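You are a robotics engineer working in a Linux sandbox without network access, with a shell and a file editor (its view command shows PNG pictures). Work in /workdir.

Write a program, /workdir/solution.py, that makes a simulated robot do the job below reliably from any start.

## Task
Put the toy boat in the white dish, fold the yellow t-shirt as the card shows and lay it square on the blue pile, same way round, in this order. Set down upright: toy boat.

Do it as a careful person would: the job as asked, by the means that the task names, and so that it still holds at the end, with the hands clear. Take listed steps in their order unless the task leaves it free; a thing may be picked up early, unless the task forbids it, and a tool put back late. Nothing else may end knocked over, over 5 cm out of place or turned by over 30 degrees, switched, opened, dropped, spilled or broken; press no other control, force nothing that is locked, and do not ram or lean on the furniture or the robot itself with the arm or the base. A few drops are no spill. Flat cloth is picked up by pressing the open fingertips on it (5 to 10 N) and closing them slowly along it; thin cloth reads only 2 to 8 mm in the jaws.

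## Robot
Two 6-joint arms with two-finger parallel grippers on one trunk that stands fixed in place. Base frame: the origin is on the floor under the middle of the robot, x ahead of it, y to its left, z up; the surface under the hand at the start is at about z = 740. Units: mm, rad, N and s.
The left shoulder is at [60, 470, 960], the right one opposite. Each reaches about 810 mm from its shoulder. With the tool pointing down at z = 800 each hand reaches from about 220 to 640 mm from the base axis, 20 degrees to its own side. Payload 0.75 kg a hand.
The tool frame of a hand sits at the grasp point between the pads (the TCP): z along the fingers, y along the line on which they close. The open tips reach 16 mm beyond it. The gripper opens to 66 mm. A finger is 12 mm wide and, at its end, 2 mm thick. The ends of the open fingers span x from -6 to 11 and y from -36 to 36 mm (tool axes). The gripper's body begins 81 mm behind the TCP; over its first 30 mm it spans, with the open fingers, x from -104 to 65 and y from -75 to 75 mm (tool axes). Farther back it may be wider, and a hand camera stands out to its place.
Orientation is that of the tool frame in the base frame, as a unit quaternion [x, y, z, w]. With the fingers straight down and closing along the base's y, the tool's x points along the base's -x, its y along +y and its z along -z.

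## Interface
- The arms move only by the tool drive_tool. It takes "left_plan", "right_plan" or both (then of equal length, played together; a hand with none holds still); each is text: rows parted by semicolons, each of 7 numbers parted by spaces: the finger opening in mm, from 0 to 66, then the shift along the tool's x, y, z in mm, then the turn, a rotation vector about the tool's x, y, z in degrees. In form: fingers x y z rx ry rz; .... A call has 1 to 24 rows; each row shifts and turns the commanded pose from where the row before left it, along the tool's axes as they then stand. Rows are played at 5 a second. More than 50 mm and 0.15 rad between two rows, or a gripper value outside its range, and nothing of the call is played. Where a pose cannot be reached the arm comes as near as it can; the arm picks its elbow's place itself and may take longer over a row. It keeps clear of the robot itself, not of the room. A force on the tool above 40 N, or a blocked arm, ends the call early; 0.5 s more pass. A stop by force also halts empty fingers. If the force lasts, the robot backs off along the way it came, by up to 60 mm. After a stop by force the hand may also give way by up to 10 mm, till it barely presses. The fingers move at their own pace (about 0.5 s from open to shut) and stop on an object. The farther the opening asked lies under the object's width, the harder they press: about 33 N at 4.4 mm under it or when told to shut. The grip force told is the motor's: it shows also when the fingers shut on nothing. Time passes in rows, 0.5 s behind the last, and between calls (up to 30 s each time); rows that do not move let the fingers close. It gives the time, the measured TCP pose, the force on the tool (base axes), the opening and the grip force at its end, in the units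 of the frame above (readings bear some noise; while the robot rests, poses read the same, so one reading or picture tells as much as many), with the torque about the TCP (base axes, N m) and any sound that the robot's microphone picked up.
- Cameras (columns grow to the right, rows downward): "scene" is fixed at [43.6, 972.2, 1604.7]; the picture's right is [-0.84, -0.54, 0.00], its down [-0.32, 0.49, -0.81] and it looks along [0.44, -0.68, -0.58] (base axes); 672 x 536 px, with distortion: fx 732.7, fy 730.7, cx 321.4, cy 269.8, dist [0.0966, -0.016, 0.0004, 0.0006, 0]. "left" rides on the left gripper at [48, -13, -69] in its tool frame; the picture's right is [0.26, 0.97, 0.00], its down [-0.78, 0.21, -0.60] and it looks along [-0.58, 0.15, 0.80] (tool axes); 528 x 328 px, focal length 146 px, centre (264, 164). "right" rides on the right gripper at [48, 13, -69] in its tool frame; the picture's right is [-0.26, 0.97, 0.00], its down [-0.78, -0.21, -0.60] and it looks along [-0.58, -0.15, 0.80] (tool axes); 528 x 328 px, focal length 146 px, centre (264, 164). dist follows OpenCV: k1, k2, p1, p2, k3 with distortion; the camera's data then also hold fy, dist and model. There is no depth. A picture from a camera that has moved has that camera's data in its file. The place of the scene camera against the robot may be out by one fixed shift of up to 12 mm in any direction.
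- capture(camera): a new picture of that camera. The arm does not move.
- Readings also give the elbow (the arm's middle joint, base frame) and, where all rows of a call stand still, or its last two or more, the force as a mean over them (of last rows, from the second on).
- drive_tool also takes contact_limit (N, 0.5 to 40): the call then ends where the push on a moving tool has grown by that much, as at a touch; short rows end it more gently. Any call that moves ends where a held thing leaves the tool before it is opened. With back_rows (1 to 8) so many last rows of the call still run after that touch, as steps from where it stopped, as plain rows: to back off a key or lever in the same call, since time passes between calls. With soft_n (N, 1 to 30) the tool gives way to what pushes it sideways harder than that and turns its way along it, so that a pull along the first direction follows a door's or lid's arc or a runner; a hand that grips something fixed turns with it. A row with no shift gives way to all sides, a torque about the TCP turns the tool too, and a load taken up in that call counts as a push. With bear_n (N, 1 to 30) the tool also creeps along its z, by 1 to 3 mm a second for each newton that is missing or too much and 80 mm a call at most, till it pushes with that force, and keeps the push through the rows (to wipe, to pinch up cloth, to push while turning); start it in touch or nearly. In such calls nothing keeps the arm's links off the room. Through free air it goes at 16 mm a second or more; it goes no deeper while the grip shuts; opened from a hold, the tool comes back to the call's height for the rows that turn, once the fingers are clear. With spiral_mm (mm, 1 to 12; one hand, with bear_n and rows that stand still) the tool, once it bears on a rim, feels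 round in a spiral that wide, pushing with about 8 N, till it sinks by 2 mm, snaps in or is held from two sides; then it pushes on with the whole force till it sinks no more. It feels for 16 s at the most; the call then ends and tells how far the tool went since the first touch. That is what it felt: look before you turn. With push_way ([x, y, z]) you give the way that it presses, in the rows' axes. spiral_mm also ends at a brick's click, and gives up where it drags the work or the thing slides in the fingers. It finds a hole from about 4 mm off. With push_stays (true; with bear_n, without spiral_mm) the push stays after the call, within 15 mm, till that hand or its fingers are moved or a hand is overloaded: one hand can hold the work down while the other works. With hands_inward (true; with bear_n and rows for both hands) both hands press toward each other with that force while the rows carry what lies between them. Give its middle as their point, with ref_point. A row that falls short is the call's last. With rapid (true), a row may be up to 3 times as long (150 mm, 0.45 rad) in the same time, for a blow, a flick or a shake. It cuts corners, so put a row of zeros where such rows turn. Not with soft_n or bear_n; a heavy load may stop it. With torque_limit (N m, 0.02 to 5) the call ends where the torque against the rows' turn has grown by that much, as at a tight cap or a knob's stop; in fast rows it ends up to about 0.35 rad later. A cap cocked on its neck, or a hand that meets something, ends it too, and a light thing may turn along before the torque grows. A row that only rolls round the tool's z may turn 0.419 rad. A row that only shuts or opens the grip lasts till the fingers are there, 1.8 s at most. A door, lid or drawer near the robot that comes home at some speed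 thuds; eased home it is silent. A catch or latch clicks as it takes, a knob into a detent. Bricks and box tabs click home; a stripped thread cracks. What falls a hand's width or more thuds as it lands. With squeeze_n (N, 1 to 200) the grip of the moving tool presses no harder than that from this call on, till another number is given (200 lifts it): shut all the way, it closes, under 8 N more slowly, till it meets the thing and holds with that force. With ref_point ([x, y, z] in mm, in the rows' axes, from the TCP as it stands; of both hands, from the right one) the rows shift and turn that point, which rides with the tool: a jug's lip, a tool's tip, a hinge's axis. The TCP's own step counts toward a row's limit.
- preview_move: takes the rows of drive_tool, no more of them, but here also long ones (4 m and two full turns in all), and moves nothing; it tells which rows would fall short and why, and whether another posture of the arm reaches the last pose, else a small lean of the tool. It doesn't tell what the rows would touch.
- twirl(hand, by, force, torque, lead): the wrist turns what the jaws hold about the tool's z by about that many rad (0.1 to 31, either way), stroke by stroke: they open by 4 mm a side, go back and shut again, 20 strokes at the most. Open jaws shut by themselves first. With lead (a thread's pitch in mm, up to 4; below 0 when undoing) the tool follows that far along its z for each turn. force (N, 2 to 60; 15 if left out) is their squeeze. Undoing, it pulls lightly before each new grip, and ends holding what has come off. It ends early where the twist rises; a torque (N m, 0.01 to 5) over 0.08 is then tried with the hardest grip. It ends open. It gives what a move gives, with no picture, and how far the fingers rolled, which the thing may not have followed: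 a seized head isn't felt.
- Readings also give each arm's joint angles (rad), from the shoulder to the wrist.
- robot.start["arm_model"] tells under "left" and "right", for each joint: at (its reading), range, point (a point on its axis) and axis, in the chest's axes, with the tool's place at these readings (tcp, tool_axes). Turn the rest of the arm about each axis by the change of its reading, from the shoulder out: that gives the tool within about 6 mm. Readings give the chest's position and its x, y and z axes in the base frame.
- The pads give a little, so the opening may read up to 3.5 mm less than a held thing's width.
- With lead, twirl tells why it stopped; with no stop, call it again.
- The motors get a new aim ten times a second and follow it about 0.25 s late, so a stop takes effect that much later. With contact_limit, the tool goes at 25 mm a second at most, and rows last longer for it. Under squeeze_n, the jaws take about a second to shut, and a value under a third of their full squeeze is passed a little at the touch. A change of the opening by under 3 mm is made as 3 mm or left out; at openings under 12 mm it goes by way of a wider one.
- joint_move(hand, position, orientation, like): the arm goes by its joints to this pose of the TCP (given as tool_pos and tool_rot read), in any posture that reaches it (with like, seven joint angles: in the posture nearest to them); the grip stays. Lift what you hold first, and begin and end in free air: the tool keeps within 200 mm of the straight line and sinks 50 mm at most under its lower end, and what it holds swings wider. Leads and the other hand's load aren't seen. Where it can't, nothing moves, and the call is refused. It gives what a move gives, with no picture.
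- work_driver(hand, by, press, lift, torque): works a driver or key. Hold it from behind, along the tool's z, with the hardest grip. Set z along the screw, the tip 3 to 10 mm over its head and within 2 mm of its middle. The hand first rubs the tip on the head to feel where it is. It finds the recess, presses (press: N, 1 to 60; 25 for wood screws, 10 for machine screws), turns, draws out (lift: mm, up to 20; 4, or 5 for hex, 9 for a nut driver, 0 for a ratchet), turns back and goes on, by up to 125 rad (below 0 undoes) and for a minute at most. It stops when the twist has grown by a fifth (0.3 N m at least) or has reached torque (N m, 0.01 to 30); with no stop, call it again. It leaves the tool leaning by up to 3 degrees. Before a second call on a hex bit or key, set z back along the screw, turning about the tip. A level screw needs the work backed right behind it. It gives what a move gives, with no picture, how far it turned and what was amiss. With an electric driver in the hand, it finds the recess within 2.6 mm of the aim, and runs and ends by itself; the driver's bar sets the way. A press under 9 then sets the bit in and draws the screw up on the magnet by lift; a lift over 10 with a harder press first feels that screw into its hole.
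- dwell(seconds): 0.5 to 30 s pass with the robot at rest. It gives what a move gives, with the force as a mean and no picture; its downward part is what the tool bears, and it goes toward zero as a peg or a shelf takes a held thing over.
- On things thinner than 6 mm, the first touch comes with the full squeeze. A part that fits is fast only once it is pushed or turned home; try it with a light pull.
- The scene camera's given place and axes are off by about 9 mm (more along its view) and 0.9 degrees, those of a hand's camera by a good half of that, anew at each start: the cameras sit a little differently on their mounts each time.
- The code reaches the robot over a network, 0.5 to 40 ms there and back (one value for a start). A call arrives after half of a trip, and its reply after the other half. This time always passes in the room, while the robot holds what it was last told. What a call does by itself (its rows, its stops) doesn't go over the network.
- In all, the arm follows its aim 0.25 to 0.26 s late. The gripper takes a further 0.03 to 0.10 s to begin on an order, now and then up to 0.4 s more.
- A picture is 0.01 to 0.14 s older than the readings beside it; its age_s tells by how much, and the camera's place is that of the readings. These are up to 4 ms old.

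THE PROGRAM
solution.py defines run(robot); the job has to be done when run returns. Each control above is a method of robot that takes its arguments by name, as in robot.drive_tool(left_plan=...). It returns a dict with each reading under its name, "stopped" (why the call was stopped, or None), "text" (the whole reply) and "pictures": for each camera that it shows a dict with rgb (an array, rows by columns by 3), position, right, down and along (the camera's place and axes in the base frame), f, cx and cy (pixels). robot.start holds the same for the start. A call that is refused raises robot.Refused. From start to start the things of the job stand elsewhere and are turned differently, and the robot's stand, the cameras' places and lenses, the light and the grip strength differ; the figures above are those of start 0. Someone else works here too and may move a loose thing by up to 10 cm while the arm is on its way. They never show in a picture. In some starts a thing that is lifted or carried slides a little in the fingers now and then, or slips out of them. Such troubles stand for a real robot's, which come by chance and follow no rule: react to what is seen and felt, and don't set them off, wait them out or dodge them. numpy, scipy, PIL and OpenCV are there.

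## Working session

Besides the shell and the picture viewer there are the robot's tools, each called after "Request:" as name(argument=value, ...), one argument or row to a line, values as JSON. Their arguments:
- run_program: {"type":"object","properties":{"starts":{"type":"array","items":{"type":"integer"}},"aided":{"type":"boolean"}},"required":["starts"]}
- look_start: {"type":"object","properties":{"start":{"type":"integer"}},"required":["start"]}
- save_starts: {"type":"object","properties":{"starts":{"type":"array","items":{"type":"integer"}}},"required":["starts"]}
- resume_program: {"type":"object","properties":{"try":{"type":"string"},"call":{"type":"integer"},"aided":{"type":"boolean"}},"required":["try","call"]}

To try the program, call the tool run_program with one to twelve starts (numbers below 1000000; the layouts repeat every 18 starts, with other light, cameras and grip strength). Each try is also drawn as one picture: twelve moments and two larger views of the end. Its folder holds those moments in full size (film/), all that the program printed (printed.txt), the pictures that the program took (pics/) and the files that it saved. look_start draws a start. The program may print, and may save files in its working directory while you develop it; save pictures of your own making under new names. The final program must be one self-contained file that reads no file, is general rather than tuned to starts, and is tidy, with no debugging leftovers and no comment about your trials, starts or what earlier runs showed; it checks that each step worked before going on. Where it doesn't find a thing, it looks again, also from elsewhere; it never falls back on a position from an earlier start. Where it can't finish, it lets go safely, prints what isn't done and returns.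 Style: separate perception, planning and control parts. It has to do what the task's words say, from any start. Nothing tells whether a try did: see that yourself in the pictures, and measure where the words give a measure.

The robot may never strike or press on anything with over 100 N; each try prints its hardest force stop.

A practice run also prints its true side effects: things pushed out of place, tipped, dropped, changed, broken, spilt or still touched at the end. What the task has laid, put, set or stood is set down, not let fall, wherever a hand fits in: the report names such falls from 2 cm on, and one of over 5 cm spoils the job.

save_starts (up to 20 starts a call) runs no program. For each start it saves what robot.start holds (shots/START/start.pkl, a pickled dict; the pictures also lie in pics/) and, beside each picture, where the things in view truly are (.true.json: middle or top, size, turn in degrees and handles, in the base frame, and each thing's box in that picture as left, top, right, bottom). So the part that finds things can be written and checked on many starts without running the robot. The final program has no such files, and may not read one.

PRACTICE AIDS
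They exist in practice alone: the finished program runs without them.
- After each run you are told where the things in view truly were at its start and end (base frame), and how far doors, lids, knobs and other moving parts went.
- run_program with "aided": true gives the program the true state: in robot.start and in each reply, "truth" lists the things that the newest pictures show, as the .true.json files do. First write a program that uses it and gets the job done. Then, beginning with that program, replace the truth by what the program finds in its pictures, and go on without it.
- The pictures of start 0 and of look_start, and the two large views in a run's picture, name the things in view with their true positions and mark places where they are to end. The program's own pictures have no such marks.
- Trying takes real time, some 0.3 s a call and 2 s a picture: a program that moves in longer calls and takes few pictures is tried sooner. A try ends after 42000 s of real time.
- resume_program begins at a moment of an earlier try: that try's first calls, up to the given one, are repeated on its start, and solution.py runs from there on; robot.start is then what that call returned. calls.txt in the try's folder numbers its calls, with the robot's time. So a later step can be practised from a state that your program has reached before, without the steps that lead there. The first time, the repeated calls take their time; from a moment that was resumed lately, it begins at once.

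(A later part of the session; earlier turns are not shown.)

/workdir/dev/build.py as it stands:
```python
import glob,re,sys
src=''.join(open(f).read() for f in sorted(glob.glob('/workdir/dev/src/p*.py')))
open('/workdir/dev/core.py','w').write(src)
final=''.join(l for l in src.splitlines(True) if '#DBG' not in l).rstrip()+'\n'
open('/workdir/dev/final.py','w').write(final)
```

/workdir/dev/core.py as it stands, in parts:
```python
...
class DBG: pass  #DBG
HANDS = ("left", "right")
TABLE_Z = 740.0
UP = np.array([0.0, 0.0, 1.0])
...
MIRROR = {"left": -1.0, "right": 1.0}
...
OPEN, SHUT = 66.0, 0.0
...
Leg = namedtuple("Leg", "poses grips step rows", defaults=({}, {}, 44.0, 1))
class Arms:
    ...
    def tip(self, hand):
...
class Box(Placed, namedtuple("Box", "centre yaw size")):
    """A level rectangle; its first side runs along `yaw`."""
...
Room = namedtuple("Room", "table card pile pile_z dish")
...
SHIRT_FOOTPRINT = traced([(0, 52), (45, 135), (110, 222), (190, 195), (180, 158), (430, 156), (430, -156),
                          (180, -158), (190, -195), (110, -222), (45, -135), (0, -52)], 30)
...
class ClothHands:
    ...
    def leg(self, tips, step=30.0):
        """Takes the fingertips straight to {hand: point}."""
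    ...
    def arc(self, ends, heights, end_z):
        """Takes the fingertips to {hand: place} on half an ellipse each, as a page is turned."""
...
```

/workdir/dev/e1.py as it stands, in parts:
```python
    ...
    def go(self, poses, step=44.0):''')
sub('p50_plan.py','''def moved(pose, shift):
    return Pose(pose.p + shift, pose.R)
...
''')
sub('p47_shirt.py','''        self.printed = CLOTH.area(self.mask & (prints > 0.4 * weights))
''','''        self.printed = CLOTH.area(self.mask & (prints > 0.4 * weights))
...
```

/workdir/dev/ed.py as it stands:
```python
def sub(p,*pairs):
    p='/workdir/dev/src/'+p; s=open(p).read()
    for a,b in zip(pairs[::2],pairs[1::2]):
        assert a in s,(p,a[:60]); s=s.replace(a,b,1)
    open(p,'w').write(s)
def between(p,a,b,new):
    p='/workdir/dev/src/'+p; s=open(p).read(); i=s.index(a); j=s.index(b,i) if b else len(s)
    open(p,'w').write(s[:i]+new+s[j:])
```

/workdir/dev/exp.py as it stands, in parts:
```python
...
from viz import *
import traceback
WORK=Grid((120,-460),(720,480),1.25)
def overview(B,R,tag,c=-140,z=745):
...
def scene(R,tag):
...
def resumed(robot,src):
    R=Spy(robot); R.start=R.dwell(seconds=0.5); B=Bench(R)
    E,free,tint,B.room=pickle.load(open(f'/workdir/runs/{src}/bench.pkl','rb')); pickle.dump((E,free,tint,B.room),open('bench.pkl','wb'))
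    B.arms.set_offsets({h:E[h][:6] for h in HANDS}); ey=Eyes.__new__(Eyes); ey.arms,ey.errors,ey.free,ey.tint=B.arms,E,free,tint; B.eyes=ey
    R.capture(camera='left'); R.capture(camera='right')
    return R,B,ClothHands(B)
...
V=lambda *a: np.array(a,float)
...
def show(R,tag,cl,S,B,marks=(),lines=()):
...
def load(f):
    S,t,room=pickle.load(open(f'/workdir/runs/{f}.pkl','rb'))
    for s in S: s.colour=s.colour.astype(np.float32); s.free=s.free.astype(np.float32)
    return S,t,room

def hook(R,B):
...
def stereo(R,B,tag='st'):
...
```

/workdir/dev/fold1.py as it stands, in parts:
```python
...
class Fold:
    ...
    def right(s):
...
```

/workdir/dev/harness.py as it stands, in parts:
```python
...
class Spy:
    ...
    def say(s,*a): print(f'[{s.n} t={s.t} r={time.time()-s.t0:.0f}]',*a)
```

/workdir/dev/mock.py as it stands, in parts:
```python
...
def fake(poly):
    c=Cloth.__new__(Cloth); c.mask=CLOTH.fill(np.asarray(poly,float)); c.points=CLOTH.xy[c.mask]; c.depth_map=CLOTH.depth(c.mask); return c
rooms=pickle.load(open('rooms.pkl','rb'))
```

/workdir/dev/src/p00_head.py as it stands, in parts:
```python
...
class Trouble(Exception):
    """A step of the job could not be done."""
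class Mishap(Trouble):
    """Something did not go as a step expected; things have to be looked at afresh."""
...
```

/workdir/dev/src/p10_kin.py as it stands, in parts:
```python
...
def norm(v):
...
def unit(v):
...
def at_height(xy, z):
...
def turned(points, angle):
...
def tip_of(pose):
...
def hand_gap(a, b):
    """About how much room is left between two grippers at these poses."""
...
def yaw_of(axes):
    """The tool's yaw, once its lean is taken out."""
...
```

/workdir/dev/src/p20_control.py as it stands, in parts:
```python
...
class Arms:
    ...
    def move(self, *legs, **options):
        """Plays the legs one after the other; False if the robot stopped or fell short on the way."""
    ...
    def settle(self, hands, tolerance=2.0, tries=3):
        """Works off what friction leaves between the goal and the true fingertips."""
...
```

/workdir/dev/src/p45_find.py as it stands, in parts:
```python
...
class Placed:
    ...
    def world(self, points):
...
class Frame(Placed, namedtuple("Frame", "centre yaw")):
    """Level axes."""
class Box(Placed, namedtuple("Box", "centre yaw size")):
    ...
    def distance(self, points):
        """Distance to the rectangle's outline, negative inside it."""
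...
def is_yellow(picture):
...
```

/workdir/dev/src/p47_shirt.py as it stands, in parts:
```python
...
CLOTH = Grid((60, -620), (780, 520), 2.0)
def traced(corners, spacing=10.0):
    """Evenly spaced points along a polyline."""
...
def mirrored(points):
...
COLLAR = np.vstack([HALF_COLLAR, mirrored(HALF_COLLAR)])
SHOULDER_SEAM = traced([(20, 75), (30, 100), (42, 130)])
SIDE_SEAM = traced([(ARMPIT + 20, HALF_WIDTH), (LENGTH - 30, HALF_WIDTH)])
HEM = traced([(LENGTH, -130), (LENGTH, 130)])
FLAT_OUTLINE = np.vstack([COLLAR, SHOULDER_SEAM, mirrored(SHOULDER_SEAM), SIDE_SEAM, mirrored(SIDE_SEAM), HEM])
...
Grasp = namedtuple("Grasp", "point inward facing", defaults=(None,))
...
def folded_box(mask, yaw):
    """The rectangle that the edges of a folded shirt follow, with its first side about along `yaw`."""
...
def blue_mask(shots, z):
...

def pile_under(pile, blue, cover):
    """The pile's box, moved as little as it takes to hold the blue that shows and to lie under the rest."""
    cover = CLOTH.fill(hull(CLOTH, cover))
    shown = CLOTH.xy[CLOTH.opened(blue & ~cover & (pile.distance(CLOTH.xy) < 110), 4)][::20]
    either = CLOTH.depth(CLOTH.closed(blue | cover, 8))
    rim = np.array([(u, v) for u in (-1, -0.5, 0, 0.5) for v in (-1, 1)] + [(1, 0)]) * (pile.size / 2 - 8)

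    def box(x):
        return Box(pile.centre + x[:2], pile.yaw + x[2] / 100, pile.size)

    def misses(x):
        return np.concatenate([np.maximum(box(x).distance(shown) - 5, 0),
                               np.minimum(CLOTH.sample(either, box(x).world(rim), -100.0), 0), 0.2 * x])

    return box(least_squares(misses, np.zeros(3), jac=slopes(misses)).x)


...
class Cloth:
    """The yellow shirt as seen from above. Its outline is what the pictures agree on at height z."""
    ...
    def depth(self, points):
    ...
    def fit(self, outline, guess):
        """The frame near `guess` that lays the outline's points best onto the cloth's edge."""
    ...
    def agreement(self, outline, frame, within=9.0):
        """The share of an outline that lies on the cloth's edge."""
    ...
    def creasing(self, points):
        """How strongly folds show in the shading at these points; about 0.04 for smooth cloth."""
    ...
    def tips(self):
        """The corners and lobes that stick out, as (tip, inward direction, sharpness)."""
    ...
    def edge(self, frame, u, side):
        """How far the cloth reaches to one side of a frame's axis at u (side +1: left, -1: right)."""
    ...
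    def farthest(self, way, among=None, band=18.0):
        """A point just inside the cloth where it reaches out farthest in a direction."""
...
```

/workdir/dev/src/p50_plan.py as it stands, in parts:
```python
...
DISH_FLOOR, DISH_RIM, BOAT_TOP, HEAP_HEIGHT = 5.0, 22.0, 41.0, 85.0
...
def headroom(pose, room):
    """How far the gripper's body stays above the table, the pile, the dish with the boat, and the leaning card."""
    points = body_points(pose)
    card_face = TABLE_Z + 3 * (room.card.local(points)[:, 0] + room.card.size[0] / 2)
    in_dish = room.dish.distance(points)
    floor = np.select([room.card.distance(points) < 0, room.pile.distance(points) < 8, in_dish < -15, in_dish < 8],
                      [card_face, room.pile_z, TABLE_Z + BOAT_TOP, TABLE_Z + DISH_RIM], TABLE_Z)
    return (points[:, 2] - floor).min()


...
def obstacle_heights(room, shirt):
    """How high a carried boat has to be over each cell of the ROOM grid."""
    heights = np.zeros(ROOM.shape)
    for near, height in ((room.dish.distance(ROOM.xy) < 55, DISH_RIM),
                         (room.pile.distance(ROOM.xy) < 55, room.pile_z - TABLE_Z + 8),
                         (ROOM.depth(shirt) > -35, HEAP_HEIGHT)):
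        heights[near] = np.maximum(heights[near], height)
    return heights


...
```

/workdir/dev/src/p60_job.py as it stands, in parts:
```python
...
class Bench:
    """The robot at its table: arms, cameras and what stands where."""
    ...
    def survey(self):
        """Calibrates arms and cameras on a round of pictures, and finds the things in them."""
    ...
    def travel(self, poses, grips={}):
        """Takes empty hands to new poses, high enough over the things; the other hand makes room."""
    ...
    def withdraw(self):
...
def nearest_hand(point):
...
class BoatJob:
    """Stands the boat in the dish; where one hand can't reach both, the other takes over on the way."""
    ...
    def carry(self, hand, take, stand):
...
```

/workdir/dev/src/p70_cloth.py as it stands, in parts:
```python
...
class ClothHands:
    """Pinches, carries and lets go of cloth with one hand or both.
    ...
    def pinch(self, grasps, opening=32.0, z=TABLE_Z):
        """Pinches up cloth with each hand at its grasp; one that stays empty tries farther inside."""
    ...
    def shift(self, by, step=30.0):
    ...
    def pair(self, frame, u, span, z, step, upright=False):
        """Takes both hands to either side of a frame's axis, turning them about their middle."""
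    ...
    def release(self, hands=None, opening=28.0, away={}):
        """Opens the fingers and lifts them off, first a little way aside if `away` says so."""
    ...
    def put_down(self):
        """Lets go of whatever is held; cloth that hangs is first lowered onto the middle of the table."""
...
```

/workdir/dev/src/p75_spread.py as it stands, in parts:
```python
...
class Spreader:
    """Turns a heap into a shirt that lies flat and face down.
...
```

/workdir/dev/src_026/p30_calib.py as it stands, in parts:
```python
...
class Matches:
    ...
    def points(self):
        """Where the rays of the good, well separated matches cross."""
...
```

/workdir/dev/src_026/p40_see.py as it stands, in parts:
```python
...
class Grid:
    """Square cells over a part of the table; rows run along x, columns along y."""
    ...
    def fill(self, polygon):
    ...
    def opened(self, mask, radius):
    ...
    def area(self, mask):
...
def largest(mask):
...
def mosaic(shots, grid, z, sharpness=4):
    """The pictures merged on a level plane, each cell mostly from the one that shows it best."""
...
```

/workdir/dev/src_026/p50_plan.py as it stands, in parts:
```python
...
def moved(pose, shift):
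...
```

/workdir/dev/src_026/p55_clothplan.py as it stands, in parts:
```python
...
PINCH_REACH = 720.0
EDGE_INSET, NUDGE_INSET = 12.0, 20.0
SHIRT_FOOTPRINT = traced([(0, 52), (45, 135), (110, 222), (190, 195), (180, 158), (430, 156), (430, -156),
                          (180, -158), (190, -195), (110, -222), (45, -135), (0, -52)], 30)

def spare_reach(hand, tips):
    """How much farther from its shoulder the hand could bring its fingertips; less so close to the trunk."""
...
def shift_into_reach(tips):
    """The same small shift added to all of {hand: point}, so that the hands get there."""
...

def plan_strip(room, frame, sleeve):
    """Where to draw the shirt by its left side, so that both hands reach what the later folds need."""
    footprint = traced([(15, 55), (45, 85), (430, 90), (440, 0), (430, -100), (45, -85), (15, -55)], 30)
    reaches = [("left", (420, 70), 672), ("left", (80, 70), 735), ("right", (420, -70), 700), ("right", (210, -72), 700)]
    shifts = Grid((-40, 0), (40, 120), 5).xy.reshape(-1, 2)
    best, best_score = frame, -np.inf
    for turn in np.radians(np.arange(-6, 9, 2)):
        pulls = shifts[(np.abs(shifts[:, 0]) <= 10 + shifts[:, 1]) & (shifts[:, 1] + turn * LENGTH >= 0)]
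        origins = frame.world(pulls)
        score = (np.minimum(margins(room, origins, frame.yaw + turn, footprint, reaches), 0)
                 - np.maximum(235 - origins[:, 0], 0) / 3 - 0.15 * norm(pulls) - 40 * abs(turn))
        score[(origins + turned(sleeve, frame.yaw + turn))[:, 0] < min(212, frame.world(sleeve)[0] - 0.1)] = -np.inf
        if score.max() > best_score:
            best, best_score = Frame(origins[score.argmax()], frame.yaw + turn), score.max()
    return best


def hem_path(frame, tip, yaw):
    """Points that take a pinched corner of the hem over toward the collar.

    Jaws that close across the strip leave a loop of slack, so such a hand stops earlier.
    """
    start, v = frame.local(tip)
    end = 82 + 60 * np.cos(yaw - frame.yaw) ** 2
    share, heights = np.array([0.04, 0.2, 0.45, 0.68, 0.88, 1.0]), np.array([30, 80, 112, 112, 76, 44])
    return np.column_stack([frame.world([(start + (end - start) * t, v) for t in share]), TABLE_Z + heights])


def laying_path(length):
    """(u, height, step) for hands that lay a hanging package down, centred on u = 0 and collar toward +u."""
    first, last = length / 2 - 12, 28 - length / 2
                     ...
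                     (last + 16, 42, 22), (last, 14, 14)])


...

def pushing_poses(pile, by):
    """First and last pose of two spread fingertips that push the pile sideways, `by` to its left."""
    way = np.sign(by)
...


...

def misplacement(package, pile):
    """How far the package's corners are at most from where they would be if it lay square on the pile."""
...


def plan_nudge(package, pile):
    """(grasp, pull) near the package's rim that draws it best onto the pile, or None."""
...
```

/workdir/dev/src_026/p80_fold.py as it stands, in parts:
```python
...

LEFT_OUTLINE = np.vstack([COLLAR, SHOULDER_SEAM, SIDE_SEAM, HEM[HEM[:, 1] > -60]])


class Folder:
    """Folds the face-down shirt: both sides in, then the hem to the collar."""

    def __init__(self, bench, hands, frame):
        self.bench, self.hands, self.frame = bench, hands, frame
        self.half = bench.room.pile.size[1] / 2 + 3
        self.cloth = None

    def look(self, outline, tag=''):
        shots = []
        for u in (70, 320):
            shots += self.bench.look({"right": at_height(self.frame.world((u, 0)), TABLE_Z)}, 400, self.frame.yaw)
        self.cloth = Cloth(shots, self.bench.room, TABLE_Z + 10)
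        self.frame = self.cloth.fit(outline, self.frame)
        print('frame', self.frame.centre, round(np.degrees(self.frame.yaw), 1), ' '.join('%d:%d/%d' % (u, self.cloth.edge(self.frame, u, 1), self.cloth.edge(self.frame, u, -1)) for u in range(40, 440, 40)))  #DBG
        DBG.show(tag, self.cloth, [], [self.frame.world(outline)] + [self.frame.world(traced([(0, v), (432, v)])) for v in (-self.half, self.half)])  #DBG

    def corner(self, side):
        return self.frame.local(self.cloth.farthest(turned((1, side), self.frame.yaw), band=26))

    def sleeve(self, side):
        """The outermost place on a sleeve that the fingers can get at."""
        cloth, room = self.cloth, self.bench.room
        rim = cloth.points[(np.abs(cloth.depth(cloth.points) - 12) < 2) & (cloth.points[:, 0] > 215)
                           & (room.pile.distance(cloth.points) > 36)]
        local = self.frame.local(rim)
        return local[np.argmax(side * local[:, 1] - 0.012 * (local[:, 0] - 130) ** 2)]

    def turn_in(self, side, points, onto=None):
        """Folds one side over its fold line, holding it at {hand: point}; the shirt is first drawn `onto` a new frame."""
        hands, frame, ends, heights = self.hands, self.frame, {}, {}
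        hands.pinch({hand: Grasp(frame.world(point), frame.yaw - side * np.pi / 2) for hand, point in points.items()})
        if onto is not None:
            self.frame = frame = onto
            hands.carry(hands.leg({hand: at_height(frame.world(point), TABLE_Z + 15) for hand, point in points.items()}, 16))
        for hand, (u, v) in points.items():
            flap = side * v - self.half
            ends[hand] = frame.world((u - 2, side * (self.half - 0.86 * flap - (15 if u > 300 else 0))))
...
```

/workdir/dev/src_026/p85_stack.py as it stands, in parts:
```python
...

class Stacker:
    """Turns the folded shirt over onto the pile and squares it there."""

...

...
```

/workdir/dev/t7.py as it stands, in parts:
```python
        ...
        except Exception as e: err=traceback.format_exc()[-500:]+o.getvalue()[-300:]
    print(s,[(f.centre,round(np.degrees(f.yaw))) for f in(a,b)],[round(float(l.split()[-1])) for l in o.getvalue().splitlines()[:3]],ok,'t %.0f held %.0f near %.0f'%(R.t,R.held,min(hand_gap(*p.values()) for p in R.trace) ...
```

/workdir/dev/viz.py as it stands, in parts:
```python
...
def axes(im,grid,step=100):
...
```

```bash
cd /workdir/dev; cat > e2.py <<'E'
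from ed import *
sub('p50_plan.py','room.pile_z, TABLE_Z + BOAT_TOP','PILE_TOP, TABLE_Z + BOAT_TOP','room.pile_z - TABLE_Z + 8','PILE_TOP - TABLE_Z + 8')
sub('p55_clothplan.py','end = 82 + 60 * np.cos(yaw - frame.yaw) ** 2','end = 94 + 54 * np.cos(yaw - frame.yaw) ** 2')
between('p55_clothplan.py','def laying_path(','def pushing_poses(','''def plan_fold_grasps(cloth, package):
    """Where the hands take the package by its fold: near enough to the sides to catch the flaps as well."""
    local, grasps = package.local(cloth.points), {}
    for hand in HANDS:
        side = -MIRROR[hand]
        v = side * (np.percentile(side * local[np.abs(local[:, 0] - package.size[0] / 2 + 45) < 15, 1], 99) - 22)
        u = local[np.abs(local[:, 1] - v) < 8, 0].max() - 19
        grasps[hand] = Grasp(package.world((u, v)), package.yaw + np.pi, package.yaw - side * np.pi / 2)
    return grasps


def laying_path(length):
    """(u, height, step) for hands that lay a hanging package down, centred on u = 0 and collar toward +u."""
    hanging, first, last = length - 21, length / 2 - 18, 40 - length / 2
    return np.array([(first, hanging + 30, 34), (first - 4, hanging - 8, 12), ((first + last) / 2, hanging / 2 + 8, 22),
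                     (last + 16, 42, 22), (last, 14, 14)])


def plan_pile_shift(pile, length, span):
    """How far the pile has to come to its right before both hands can lay the package on it."""
    path = laying_path(length)
    for aside in np.arange(0.0, 240.0, 4.0):
        if all(spare_reach(hand, np.column_stack([pile.world(path[:, :2] * (1, 0) - (0, MIRROR[hand] * span / 2 + aside)),
                                                  PILE_TOP + path[:, 1]])).min() >= 0 for hand in HANDS):
            return aside
    raise Trouble("the pile is out of reach")


''')
sub('p55_clothplan.py','''def plan_strip(room''','''def fold_line(u):
    """How far from the shirt's middle its sides are folded in. The hem's half is narrower, to stay hidden."""
    return np.interp(u, [150, 420], [91, 78])


def folded_in(point):
    """Where a pinched point of the shirt's side has to be taken, with what the pinch and the bend use up."""
    u, v = point
    return np.array([u - 2, np.sign(v) * (fold_line(u) - 24 - 0.67 * (abs(v) - fold_line(u)))])


def plan_strip(room''','''def misplacement(package, pile):''','''def flaws(package, cloth, pile):
    """In which ways a shirt on the pile is not folded neatly."""
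    emblem = package.local(cloth.emblem)
    checks = {"it is not the size of the others": np.abs(package.size - pile.size - SEAM_ALLOWANCE).max() < 21,
              "something sticks out": package.distance(cloth.points).max() < 14,
              "its front is not on top, in the middle": len(emblem) > 20 and emblem[:, 0].mean() < 0
              and abs(emblem[:, 1].mean()) < 20}
    print('  size', package.size - pile.size - SEAM_ALLOWANCE, 'out', package.distance(cloth.points).max(), 'emblem', len(emblem), emblem.mean(axis=0) if len(emblem) else None, 'crease', cloth.creasing(package.world(Grid((-10, -60), (60, 60), 4).xy.reshape(-1, 2))))  #DBG
    return [flaw for flaw, passed in checks.items() if not passed]


def misplacement(package, pile):''','EDGE_INSET, NUDGE_INSET = 12.0, 20.0\n','EDGE_INSET, NUDGE_INSET = 12.0, 20.0\nSEAM_ALLOWANCE = 6.0\n')
between('p80_fold.py','LEFT_OUTLINE =',None,'''LEFT_OUTLINE = np.vstack([COLLAR, SHOULDER_SEAM, SIDE_SEAM, HEM[HEM[:, 1] > -60]])
STRIP_SIDE = np.array([(u, fold_line(u)) for u in range(60, 401, 20)])
STRIP_OUTLINE = np.vstack([COLLAR, HEM[np.abs(HEM[:, 1]) < 60], STRIP_SIDE, mirrored(STRIP_SIDE)])


class Folder:
    """Folds the face-down shirt: both sides in, then the hem to the collar. Side 1 is left, -1 right."""

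    def __init__(self, bench, hands, frame):
        self.bench, self.hands, self.frame = bench, hands, frame
        self.cloth = None

    def view(self, u):
        return self.bench.look({"right": at_height(self.frame.world((u, 0)), TABLE_Z)}, 400, self.frame.yaw)

    def look(self, outline):
        """Sees the cloth afresh, and finds the shirt's frame by the part of its outline that should show."""
        self.cloth = Cloth(self.view(90) + self.view(340), self.bench.room, TABLE_Z + 10)
        self.frame = self.cloth.fit(outline, self.frame)
        print('frame', self.frame.centre, round(np.degrees(self.frame.yaw), 1), round(self.cloth.agreement(outline, self.frame), 2), ' '.join('%d:%d/%d' % (u, self.cloth.edge(self.frame, u, 1), self.cloth.edge(self.frame, u, -1)) for u in range(40, 440, 40)))  #DBG
        DBG.show('fold', self.cloth, [], [self.frame.world(outline), self.frame.world(STRIP_OUTLINE)])  #DBG
        if self.cloth.agreement(outline, self.frame, 18.0) < 0.6:
            raise Mishap("the shirt has lost its shape")

    def corner(self, side):
        return self.frame.local(self.cloth.farthest(turned((1, side), self.frame.yaw), band=26))

    def sleeve(self, side):
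        """The outermost place on a sleeve that the fingers can get at."""
        cloth, room = self.cloth, self.bench.room
        rim = cloth.points[(np.abs(cloth.depth(cloth.points) - 12) < 2) & (cloth.points[:, 0] > 215)
                           & (room.pile.distance(cloth.points) > 36)]
        local = self.frame.local(rim)
        return local[np.argmax(side * local[:, 1] - 0.012 * (local[:, 0] - 130) ** 2)]

    def bulge(self, side, first, last):
        """How far the cloth sticks out most over a fold line between two u, and where to take it there."""
        over, u = max((self.cloth.edge(self.frame, u, side) - fold_line(u), u) for u in range(first, last + 1, 15))
        return over, np.array([u, side * (fold_line(u) + over - EDGE_INSET)])

    def turn_in(self, points, onto=None, pull=0.0):
        """Folds one side over, holding it at {hand: point}; the shirt is first drawn `onto` a new frame."""
        hands, frame = self.hands, self.frame
        side = np.sign(next(iter(points.values()))[1])
        hands.pinch({hand: Grasp(frame.world(point), frame.yaw - side * np.pi / 2) for hand, point in points.items()})
        if onto is not None:
            self.frame = frame = onto
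            hands.carry(hands.leg({hand: at_height(frame.world(point), TABLE_Z + 15) for hand, point in points.items()}, 16))
        ends = {hand: frame.world(folded_in(point) - (pull, 0)) for hand, point in points.items()}
        heights = {hand: max(0.72 * (abs(v) - fold_line(u)), 45) for hand, (u, v) in points.items()}
        hands.carry(hands.arc(ends, heights, TABLE_Z + 13))
        hands.release(opening=24, away=dict.fromkeys(points, turned((0, -10 * side), frame.yaw)))

    def sides(self):
        """The right side, which only the right hand reaches, in two goes; the left with both hands."""
        self.look(FLAT_OUTLINE)
        if DBG.variant:  #DBG
            self.turn_in({"right": self.corner(-1)}); self.look(LEFT_OUTLINE); self.turn_in({"right": self.sleeve(-1)})  #DBG
        else:  #DBG
            self.turn_in({"right": self.sleeve(-1)}, pull=22.0)  #DBG
        self.look(LEFT_OUTLINE)
        over, point = self.bulge(-1, 370, 400)
        if over > 10:
            self.turn_in({"right": point})
            self.look(LEFT_OUTLINE)
        sleeve = self.sleeve(1)
        self.turn_in({"right": sleeve, "left": self.corner(1)}, plan_strip(self.bench.room, self.frame, sleeve))

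    def trim(self):
        """Rolls in what still sticks out over a fold line."""
        self.look(STRIP_OUTLINE)
        for _ in range(3):
            over, point = max((self.bulge(side, 70, 400) for side in (1, -1)), key=lambda bulge: bulge[0])
            if over < 17:
                return
            print('trim', over, point)  #DBG
            self.turn_in({nearest_hand(self.frame.world(point)): point})
            self.look(STRIP_OUTLINE)

    def hem(self):
        """Rolls the hem's half over the collar's, low and taut so that it lies down smooth."""
        hands, frame = self.hands, self.frame
        corners = {"left": self.corner(1), "right": self.corner(-1)}
        print('hem', corners)  #DBG
        hands.pinch({hand: Grasp(frame.world(corners[hand]), frame.yaw + np.pi, frame.yaw + MIRROR[hand] * 1.2)
                     for hand in HANDS}, 36)
        paths = {hand: hem_path(frame, hands.tips[hand], yaw_of(hands.axes[hand])) for hand in HANDS}
        hands.carry(*(hands.leg(shift_into_reach({hand: paths[hand][k] for hand in HANDS}), step)
                      for k, step in enumerate((15, 25, 25, 25, 20, 12))))
        DBG.scene('hemdown')  #DBG
        hands.release(opening=24, away=dict.fromkeys(HANDS, turned((-8, 0), frame.yaw)))

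    def package(self):
        """The folded shirt's box, which points from the collar to the fold, and the grasps to lift it by."""
        cloth = Cloth(self.view(135), self.bench.room, TABLE_Z + 16)
        box = folded_box(cloth.mask, self.frame.yaw)
        grasps = plan_fold_grasps(cloth, box)
        print('package', box, round(np.degrees(box.yaw - self.frame.yaw), 1), [self.frame.local(g.point) for g in grasps.values()])  #DBG
        DBG.show('package', cloth, [g.point for g in grasps.values()], [traced(np.vstack([box.corners(), box.corners()[:1]]))])  #DBG
        if np.abs(box.size - self.bench.room.pile.size - 12).max() > 45:
            raise Mishap("the shirt has not folded to the right size")
        return box, grasps

    def run(self):
        self.sides()
        self.trim()
        self.hem()
        return self.package()


''')
between('p85_stack.py','class Stacker:',None,'''BOTH_FLAPS = 4.0
SQUARE_ENOUGH = 12.0


class Stacker:
    """Turns the folded shirt over onto the pile and squares it there.

    A pile that the right hand can't reach is slid nearer for that time; `home` is where it stood.
    """

    def __init__(self, bench, hands):
        self.bench, self.hands, self.arms = bench, hands, bench.arms
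        self.home = None

    def view(self, box):
        return self.bench.look({"left": at_height(box.world((15, 0)), PILE_TOP)}, 390, box.yaw)

    def find_pile(self):
        """Measures the pile from straight above."""
        pile = self.bench.room.pile
        for _ in range(3):
            blue = largest(blue_mask(self.view(pile), PILE_TOP - 6))
            if CLOTH.area(blue) < 15000:
                raise Trouble("the pile can't be seen")
            seen, pile = pile, folded_box(blue, pile.yaw)
            print('pile', pile, DBG.R.truth.get('folded blue t-shirt', {}).get('centre'), DBG.R.truth.get('folded blue t-shirt', {}).get('yaw'))  #DBG
            if norm(seen.centre - pile.centre) < 20:
                break
        self.bench.room = self.bench.room._replace(pile=pile)

    def push_pile(self, by):
        """Slides the pile along the table, to its left by so much (to its right if negative)."""
        arms, room = self.arms, self.bench.room
        self.home = self.home or room.pile
        first, last = pushing_poses(room.pile, by)
        self.bench.travel({"left": moved(first, UP * 90)}, {"left": OPEN})
        arms.move(Leg({"left": moved(first, UP * 6)}, step=25))
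        arms.settle(["left"], tries=1)
        arms.move(Leg({"left": first}), Leg({"left": last}, step=10))
        print('pushed', by, arms.tip('left') - tip_of(last), arms.force['left'])  #DBG
        arms.settle(["left"], 4.0, 1)
        back = moved(last, unit(first.p - last.p) * 26)
        arms.move(Leg({"left": back}, step=20), Leg({"left": moved(back, UP * 100)}))
        self.bench.room = room._replace(pile=room.pile._replace(centre=room.pile.world((0, by))))

    def fetch_pile(self, length, span):
        self.find_pile()
        for _ in range(3):
            aside = plan_pile_shift(self.bench.room.pile, length, span)
            if aside <= 4:
                return
            self.push_pile(-aside - 10)
            self.find_pile()

    def return_pile(self):
        if self.home is not None:
            aside, self.home = self.bench.room.pile.local(self.home.centre)[1], None
            if abs(aside) > 15:
                self.push_pile(aside)

    def take_fold(self, package, grasps):
        """Pinches the fold; a hand that has only the outer layer takes it again, nearer to the side."""
        hands = self.hands
        for again in (True, False):
            hands.pinch(grasps, 60)
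            hands.carry(hands.shift(UP * 30, 12))
            print('fold held', self.arms.opening)  #DBG
            thin = [hand for hand in HANDS if self.arms.opening[hand] < BOTH_FLAPS]
            if not (thin and again):
                return
            hands.carry(hands.shift(-UP * 26, 12))
            hands.release(thin, opening=50)
            grasps = {hand: grasp._replace(point=grasp.point + turned((-10, -6 * MIRROR[hand]), package.yaw))
                      for hand, grasp in grasps.items()}

    def turn_over(self, package, grasps):
        """Lifts the package by its fold, and lays it collar first so that its underside comes up."""
        hands, length = self.hands, package.size[0]
        span = norm(grasps["left"].point - grasps["right"].point) + 8
        self.fetch_pile(length, span)
        self.take_fold(package, grasps)
        pile = self.bench.room.pile
        over, *down = laying_path(length)
        hands.carry(hands.pair(package, 0, span, TABLE_Z + length - 30, 22), hands.pair(package, -30, span, PILE_TOP + over[1], 22))
        print('hanging', self.arms.opening)  #DBG
        hands.carry(hands.pair(pile, over[0], span, PILE_TOP + over[1], over[2]))
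        DBG.scene('over')  #DBG
        hands.carry(*(hands.pair(pile, u, span, PILE_TOP + height, step) for u, height, step in down))
        self.arms.settle(HANDS, 5.0, 1)
        print('laid', *[(self.arms.tip(h) - hands.tips[h], self.arms.opening[h]) for h in HANDS])  #DBG
        hands.release(opening=50, away=dict.fromkeys(HANDS, turned((-6, 0), pile.yaw)))

    def inspect(self):
        """The package's box and its flaws; the pile's box is brought up to date from the blue round it."""
        room = self.bench.room
        shots = self.view(room.pile)
        cloth = Cloth(shots, room, PILE_TOP + 16)
        package = folded_box(cloth.mask, room.pile.yaw)
        pile = pile_under(room.pile, blue_mask(shots, PILE_TOP - 6), Cloth(shots, room, PILE_TOP - 6).mask)
        self.bench.room = room._replace(pile=pile)
        print('on pile', package, pile, 'off', pile.local(package.centre), round(np.degrees(package.yaw - pile.yaw), 1), round(misplacement(package, pile), 1))  #DBG
        DBG.show('pile', cloth, [], [traced(np.vstack([b.corners(), b.corners()[:1]])) for b in (package, pile)])  #DBG
        return package, flaws(package, cloth, pile)

    def nudge(self, grasp, pull):
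        """Draws the package along by a pinch near its rim."""
        hands = self.hands
        print('nudge', grasp, pull)  #DBG
        hands.pinch({"left": grasp}, 36, PILE_TOP)
        hands.carry(hands.shift(UP * 22, 12), hands.shift(at_height(pull, 0), 12))
        self.arms.settle(["left"], tries=2)
        hands.carry(hands.shift(-UP * 14, 8))
        hands.release(opening=44)

    def square(self):
        """Draws a neat package square with the pile; gives what remains amiss."""
        package, amiss = self.inspect()
        for _ in range(3):
            nudge = plan_nudge(package, self.bench.room.pile)
            if amiss or nudge is None or misplacement(package, self.bench.room.pile) < SQUARE_ENOUGH:
                break
            self.nudge(*nudge)
            package, amiss = self.inspect()
        return amiss + ["it doesn't lie square on the pile"] * (misplacement(package, self.bench.room.pile) > 19)

    def take_off(self):
        """Lifts the shirt off the pile by a shoulder, so that it falls open, and puts it on the table."""
        hands, pile = self.hands, self.bench.room.pile
        cloth = Cloth(self.view(pile), self.bench.room, PILE_TOP + 16)
        point = cloth.farthest(turned((1, -0.5), pile.yaw), pile.distance(cloth.points) < -10, 22)
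        hands.pinch({"left": Grasp(point, pile.yaw + np.pi)}, 36, PILE_TOP)
        hands.carry(hands.shift(UP * 120, 25), hands.leg({"left": at_height(pile.world((0, -40)), TABLE_Z + 470)}))
        hands.put_down()


# ======================================================================================
# The whole job
# ======================================================================================

ATTEMPTS = 4


def fold_and_stack(bench, boat_job):
    """Spreads, folds and stacks the shirt, and starts over as long as the result isn't neat."""
    hands = ClothHands(bench)
    stacker, amiss = Stacker(bench, hands), []
    try:
        for attempt in range(DBG.attempts):  #DBG
            if amiss:
                print("Folding the shirt again:", "; ".join(amiss))
                stacker.clear()
            try:
                frame = Spreader(bench, hands).run()
                boat_job.run()
                stacker.turn_over(*Folder(bench, hands, frame).run())
                amiss = stacker.square()
            except Mishap as mishap:
                amiss = [str(mishap)]
                hands.put_down()
            if not amiss:
                return
        raise Trouble("; ".join(amiss))
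    finally:
        hands.put_down()
        stacker.return_pile()


def run(robot):
    bench = Bench(robot)
    DBG.bench = bench  #DBG
    undone = ["the toy boat is not in the dish", "the t-shirt is not folded neatly on the pile"]
    try:
        boat_job = BoatJob(bench, bench.survey())
        DBG.surveyed()  #DBG
        boat_job.run()
        del undone[0]
        fold_and_stack(bench, boat_job)
        print("Done.")
    except (Trouble, robot.Refused) as trouble:
        print(f"Not done: {' and '.join(undone)} ({trouble}).")
        DBG.trace()  #DBG
    bench.withdraw()
''')
sub('p85_stack.py','''    def take_off(self):
        """Lifts the shirt off the pile by a shoulder, so that it falls open, and puts it on the table."""
        hands, pile = self.hands, self.bench.room.pile
        cloth = Cloth(self.view(pile), self.bench.room, PILE_TOP + 16)
        point = cloth.farthest(turned((1, -0.5), pile.yaw), pile.distance(cloth.points) < -10, 22)
        hands.pinch({"left": Grasp(point, pile.yaw + np.pi)}, 36, PILE_TOP)
        hands.carry(hands.shift(UP * 120, 25), hands.leg({"left": at_height(pile.world((0, -40)), TABLE_Z + 470)}))
        hands.put_down()
''','''    def clear(self):
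        """Lifts the shirt off the pile by a shoulder, so that it falls open, and puts the pile back."""
        hands, pile = self.hands, self.bench.room.pile
        for _ in range(3):
            yellow = CLOTH.depth(yellow_mask(self.view(pile), PILE_TOP + 10)) > 14
            on_pile = CLOTH.xy[yellow & (pile.distance(CLOTH.xy) < -22)]
            if len(on_pile) == 0:
                break
            point = on_pile[np.argmax(pile.local(on_pile) @ (1, -0.5))]
            try:
                hands.pinch({"left": Grasp(point, pile.yaw + np.pi)}, 36, PILE_TOP)
                hands.carry(hands.shift(UP * 120, 25), hands.leg({"left": at_height(pile.world((0, -40)), TABLE_Z + 470)}))
            except Mishap as mishap:
                print("Trying again:", mishap)
            hands.put_down()
        self.find_pile()
        self.return_pile()
''','''            aside, self.home = self.bench.room.pile.local(self.home.centre)[1], None
            if abs(aside) > 15:
                self.push_pile(aside)
''','''            aside = self.bench.room.pile.local(self.home.centre)[1]
            if abs(aside) > 15:
                self.push_pile(aside)
''')
sub('p47_shirt.py','''def pile_under(''','''def yellow_mask(shots, z):
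    picture, quality = mosaic(shots, CLOTH, z)
    return CLOTH.opened(is_yellow(picture) & (quality > 0), 2)


def pile_under(''')
E
python3 e2.py; python3 build.py
python3 - <<'E'
import glob,json,collections
c=collections.Counter()
for f in glob.glob('/workdir/shots/*/pics/000_scene.true.json'):
    t=json.load(open(f)); t=t if isinstance(t,list) else t.get('things',t)
    c[tuple(sorted(tuple(x.get('foot_top_z',[])) for x in t if 'blue' in x['name'] or 'dish' in x['name']))]+=1
print(c)
E
```

```text
Counter({((), (738.0, 762.0), (740.0, 762.0), (761.0, 782.0)): 15, ((), (738.0, 762.0), (761.0, 782.0)): 3})
```

```bash
cd /workdir/dev; cat > e3.py <<'E'
from ed import *
sub('p85_stack.py','        for attempt in range(DBG.attempts):  #DBG\n','        for _ in range(ATTEMPTS):\n')
E
python3 e3.py; python3 build.py
python3 - <<'E'
s=open('/workdir/dev/exp.py').read()
s=s.replace("import traceback\n","""import traceback,core
class _Room:
    def __new__(c,*a): return Room(*(a[:3]+a[-1:]))
class _U(pickle.Unpickler):
    def find_class(s,m,n): return _Room if n=='Room' else super().find_class(m,n)
def unp(f): return _U(open(f,'rb')).load()
""",1)
s=s.replace("pickle.load(open(f'/workdir/runs/{src}/bench.pkl','rb'))","unp(f'/workdir/runs/{src}/bench.pkl')").replace("pickle.load(open(f'/workdir/runs/{f}.pkl','rb'))","unp(f'/workdir/runs/{f}.pkl')")
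s+='''
def whole(robot,attempts=1,variant=None,stop=None):
    R=Spy(robot); core.ATTEMPTS=attempts; DBG.R=R; DBG.variant=R.no%2 if variant is None else variant
    def surveyed():
        B=DBG.bench; hook(R,B); pickle.dump((B.eyes.errors,B.eyes.free,B.eyes.tint,B.room),open('bench.pkl','wb')); R.say('surveyed',B.room.pile,R.truth.get('folded blue t-shirt'))
    DBG.surveyed=surveyed; DBG.trace=lambda: traceback.print_exc(file=sys.stdout)
    if stop: core.fold_and_stack=stop
    try: core.run(R)
    except Exception: traceback.print_exc(file=sys.stdout)
    try:
        B=DBG.bench
        if not stop: stereo(R,B); B.withdraw()
    except Exception: traceback.print_exc(file=sys.stdout)
    R.say('end',R.truth.get('toy boat'))
'''
open('/workdir/dev/exp.py','w').write(s)
s=open('/workdir/dev/mock.py').read().replace("rooms=pickle.load(open('rooms.pkl','rb'))","rooms=unp('/workdir/dev/rooms.pkl'); DBG.variant=0")
open('/workdir/dev/mock.py','w').write(s)
E
cat > t14.py <<'E'
from mock import *
rng=np.random.default_rng(int(sys.argv[1]) if len(sys.argv)>1 else 0)
for s,(room,heap) in rooms.items():
    R,B,C=bench(room); o=io.StringIO(); err=''; t0=time.time(); DBG.variant=s%2
    with contextlib.redirect_stdout(o):
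        try:
            S=Spreader(B,C); f=S.flat; f=Frame(f.centre+rng.normal(0,8,2)+(8,-12),f.yaw+rng.normal(0.03,0.03))
            F=Folder(B,C,f)
            def look(outline):
                F.view(90); F.view(340)
                F.cloth=fake(F.frame.world(SHIRT_FOOTPRINT if outline is not STRIP_OUTLINE else [(0,93),(432,80),(432,-80),(0,-93),(100,-115),(150,-93)][:4]))
            F.look=look; F.sides(); F.trim(); F.hem(); F.view(135); f=F.frame
            box=Box(f.world((116,0)),f.yaw,V(232,182)); g=plan_fold_grasps(fake(box.corners()),box); K=Stacker(B,C); K.find_pile=lambda: K.view(B.room.pile); K.turn_over(box,g); K.view(B.room.pile)
            d=B.room.pile.local(K.home.centre)[1] if K.home else 0
            p=B.room.pile; core.yellow_mask=lambda *a,it=iter([CLOTH.fill(p.corners())]): next(it,np.zeros(CLOTH.shape,bool))
            K.clear(); B.withdraw()
            err=' off %.0f'%d+''.join(l for l in o.getvalue().splitlines() if 'again' in l)
        except Exception as e: err=' '.join(l.split(', in ')[-1] for l in traceback.format_exc().splitlines() if ', in ' in l)+repr(e)+o.getvalue()[-200:]
    print(s,f.centre,round(np.degrees(f.yaw)),'t %.0f held %.0f near %.0f'%(R.t,R.held,min(hand_gap(*p.values()) for p in R.trace)),round(time.time()-t0,1),err)
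E
cat > /workdir/solution.py <<'E'
import sys; sys.path.insert(0,'/workdir/dev')
from exp import *
def run(robot):
    whole(robot,stop=lambda b,j: j.run())
E
python3 t14.py
```

```text
0 [ 239.  -263.1] 33 t 161 held 54 near 14 1.9  off 54
1 [ 236.3 -262. ] 32 t 162 held 59 near 19 2.2  off 0
2 [ 248.4 -278.4] 36 t 144 held 54 near 16 1.9  off 0
3 [ 211.1 -280.7] 31 t 165 held 59 near 20 2.1  off 0
4 [ 188.  -324.7] 34 t 148 held 55 near 17 1.9  off 0
5 [ 236.  -252.7] 31 t 178 held 59 near 21 2.1  off 42
6 [ 241.3 -283.7] 34 t 145 held 54 near 14 1.8  off 0
7 [ 248.9 -267.3] 34 t 181 held 59 near 16 2.0  off 90
8 [ 242.8 -256.9] 32 t 167 held 55 near 14 2.0  off 138
9 [ 235.  -263.2] 32 t 178 held 59 near 15 2.0  off 38
10 [ 234.3 -261.2] 31 t 162 held 54 near 14 1.9  off 46
11 [ 242.3 -296.3] 36 t 179 held 59 near 15 1.9  off 38
12 [ 227.7 -250.8] 30 t 146 held 54 near 20 2.0  off 0
13 [ 249.9 -272.1] 34 t 163 held 59 near 17 1.9  off 0
14 [ 238.6 -288.5] 35 t 144 held 53 near 15 1.9  off 0
15 [ 235.5 -250.3] 33 t 179 held 59 near 18 2.2  off 58
16 [ 235.3 -276.8] 33 t 162 held 54 near 19 1.9  off 26
17 [ 234.4 -252.6] 31 t 179 held 59 near 19 2.1  off 66
```

Request:
run_program(
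  starts=[16,11,3,8],
  aided=true,
)

```text
start 16: the program ran to its end; ended at 111 s after 97 calls; force stops 0; side effects: none; picture: runs/027_start16/film.png
truly, at the start (base frame, mm): toy boat middle [470.0, -204.0, 757.0], turned 123.0 degrees; white dish top [562.0, 176.0, 745.0], turned -74.0 degrees; yellow t-shirt middle [422.0, 36.0, 768.0], its own corners (two of the hem, then the upper outer ends) [[369.0, 74.0, 742.0], [366.0, -17.0, 742.0], [386.0, -53.0, 741.0], [409.0, 129.0, 741.0]], the middle of its top edge [509.0, -17.0, 742.0], 21% lying open; folded blue t-shirt middle [345.0, 276.0, 771.0], turned -83.0 degrees; folded blue t-shirt middle [347.0, 271.0, 750.0], turned -86.0 degrees; white dish middle [562.0, 176.0, 751.0], turned -74.0 degrees; folding card middle [761.0, 145.0, 872.0], turned -94.0 degrees
truly, at the end (base frame, mm): toy boat middle [538.0, 232.0, 762.0], turned -43.0 degrees; white dish top [534.0, 230.0, 745.0], turned -71.0 degrees; yellow t-shirt middle [423.0, 37.0, 766.0], its own corners (two of the hem, then the upper outer ends) [[369.0, 74.0, 742.0], [367.0, -18.0, 742.0], [393.0, -55.0, 741.0], [409.0, 129.0, 741.0]], the middle of its top edge [509.0, -21.0, 742.0], 21% lying open; folded blue t-shirt middle [344.0, 276.0, 771.0], turned -84.0 degrees; folded blue t-shirt middle [347.0, 271.0, 750.0], turned -86.0 degrees; white dish middle [534.0, 230.0, 751.0], turned -71.0 degrees

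start 11: the program ran to its end; ended at 79 s after 76 calls; force stops 0; side effects: none; picture: runs/027_start11/film.png
truly, at the start (base frame, mm): toy boat middle [503.0, -167.0, 757.0], turned 130.0 degrees; white dish top [570.0, 132.0, 745.0], turned -58.0 degrees; yellow t-shirt middle [413.0, 27.0, 768.0], its own corners (two of the hem, then the upper outer ends) [[348.0, 20.0, 742.0], [407.0, -50.0, 742.0], [445.0, -64.0, 741.0], [342.0, 87.0, 741.0]], the middle of its top edge [513.0, 45.0, 742.0], 20% lying open; folded blue t-shirt middle [347.0, 306.0, 771.0], turned -90.0 degrees; folded blue t-shirt middle [346.0, 297.0, 750.0], turned -93.0 degrees; white dish middle [570.0, 132.0, 751.0], turned -58.0 degrees
truly, at the end (base frame, mm): toy boat middle [572.0, 131.0, 762.0], turned -32.0 degrees; white dish top [570.0, 132.0, 745.0], turned -58.0 degrees; yellow t-shirt middle [413.0, 27.0, 767.0], its own corners (two of the hem, then the upper outer ends) [[348.0, 20.0, 742.0], [407.0, -50.0, 742.0], [446.0, -64.0, 741.0], [342.0, 87.0, 741.0]], the middle of its top edge [513.0, 45.0, 742.0], 20% lying open; folded blue t-shirt middle [347.0, 306.0, 771.0], turned -90.0 degrees; folded blue t-shirt middle [346.0, 297.0, 750.0], turned -93.0 degrees; white dish middle [570.0, 132.0, 751.0], turned -58.0 degrees

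start 3: the program ran to its end; ended at 73 s after 73 calls; force stops 0; side effects: none; picture: runs/027_start3/film.png
truly, at the start (base frame, mm): toy boat middle [537.0, -186.0, 757.0], turned 161.0 degrees; white dish top [529.0, 100.0, 745.0], turned -86.0 degrees; yellow t-shirt middle [341.0, -30.0, 768.0], its own corners (two of the hem, then the upper outer ends) [[278.0, -13.0, 742.0], [308.0, -100.0, 742.0], [338.0, -127.0, 741.0], [296.0, 52.0, 741.0]], the middle of its top edge [441.0, -49.0, 742.0], 20% lying open; folded blue t-shirt middle [320.0, 261.0, 771.0], turned -92.0 degrees; folded blue t-shirt middle [318.0, 251.0, 750.0], turned -94.0 degrees; white dish middle [529.0, 100.0, 751.0], turned -86.0 degrees; folding card middle [754.0, -13.0, 872.0], turned -83.0 degrees
truly, at the end (base frame, mm): toy boat middle [532.0, 99.0, 762.0], turned 141.0 degrees; white dish top [529.0, 100.0, 745.0], turned -86.0 degrees; yellow t-shirt middle [341.0, -30.0, 768.0], its own corners (two of the hem, then the upper outer ends) [[278.0, -13.0, 742.0], [308.0, -100.0, 742.0], [338.0, -127.0, 741.0], [296.0, 52.0, 741.0]], the middle of its top edge [441.0, -49.0, 742.0], 20% lying open; folded blue t-shirt middle [320.0, 261.0, 771.0], turned -92.0 degrees; folded blue t-shirt middle [318.0, 251.0, 750.0], turned -94.0 degrees; white dish middle [529.0, 100.0, 751.0], turned -86.0 degrees

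start 8: the program ran to its end; ended at 80 s after 72 calls; force stops 0; side effects: none; picture: runs/027_start8/film.png
truly, at the start (base frame, mm): toy boat middle [555.0, -153.0, 757.0], turned 97.0 degrees; white dish top [600.0, 291.0, 745.0], turned -94.0 degrees; yellow t-shirt middle [389.0, 104.0, 768.0], its own corners (two of the hem, then the upper outer ends) [[323.0, 110.0, 742.0], [368.0, 30.0, 742.0], [402.0, 9.0, 741.0], [330.0, 177.0, 741.0]], the middle of its top edge [490.0, 102.0, 742.0], 20% lying open; folded blue t-shirt middle [395.0, 403.0, 771.0], turned -99.0 degrees; folded blue t-shirt middle [392.0, 389.0, 750.0], turned -102.0 degrees; white dish middle [600.0, 291.0, 751.0], turned -94.0 degrees
truly, at the end (base frame, mm): toy boat middle [599.0, 292.0, 762.0], turned -18.0 degrees; white dish top [600.0, 291.0, 745.0], turned -94.0 degrees; yellow t-shirt middle [389.0, 104.0, 768.0], its own corners (two of the hem, then the upper outer ends) [[323.0, 110.0, 742.0], [368.0, 30.0, 742.0], [403.0, 9.0, 741.0], [330.0, 177.0, 741.0]], the middle of its top edge [491.0, 104.0, 742.0], 20% lying open; folded blue t-shirt middle [395.0, 403.0, 771.0], turned -99.0 degrees; folded blue t-shirt middle [392.0, 389.0, 750.0], turned -102.0 degrees; white dish middle [600.0, 291.0, 751.0], turned -94.0 degrees
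```

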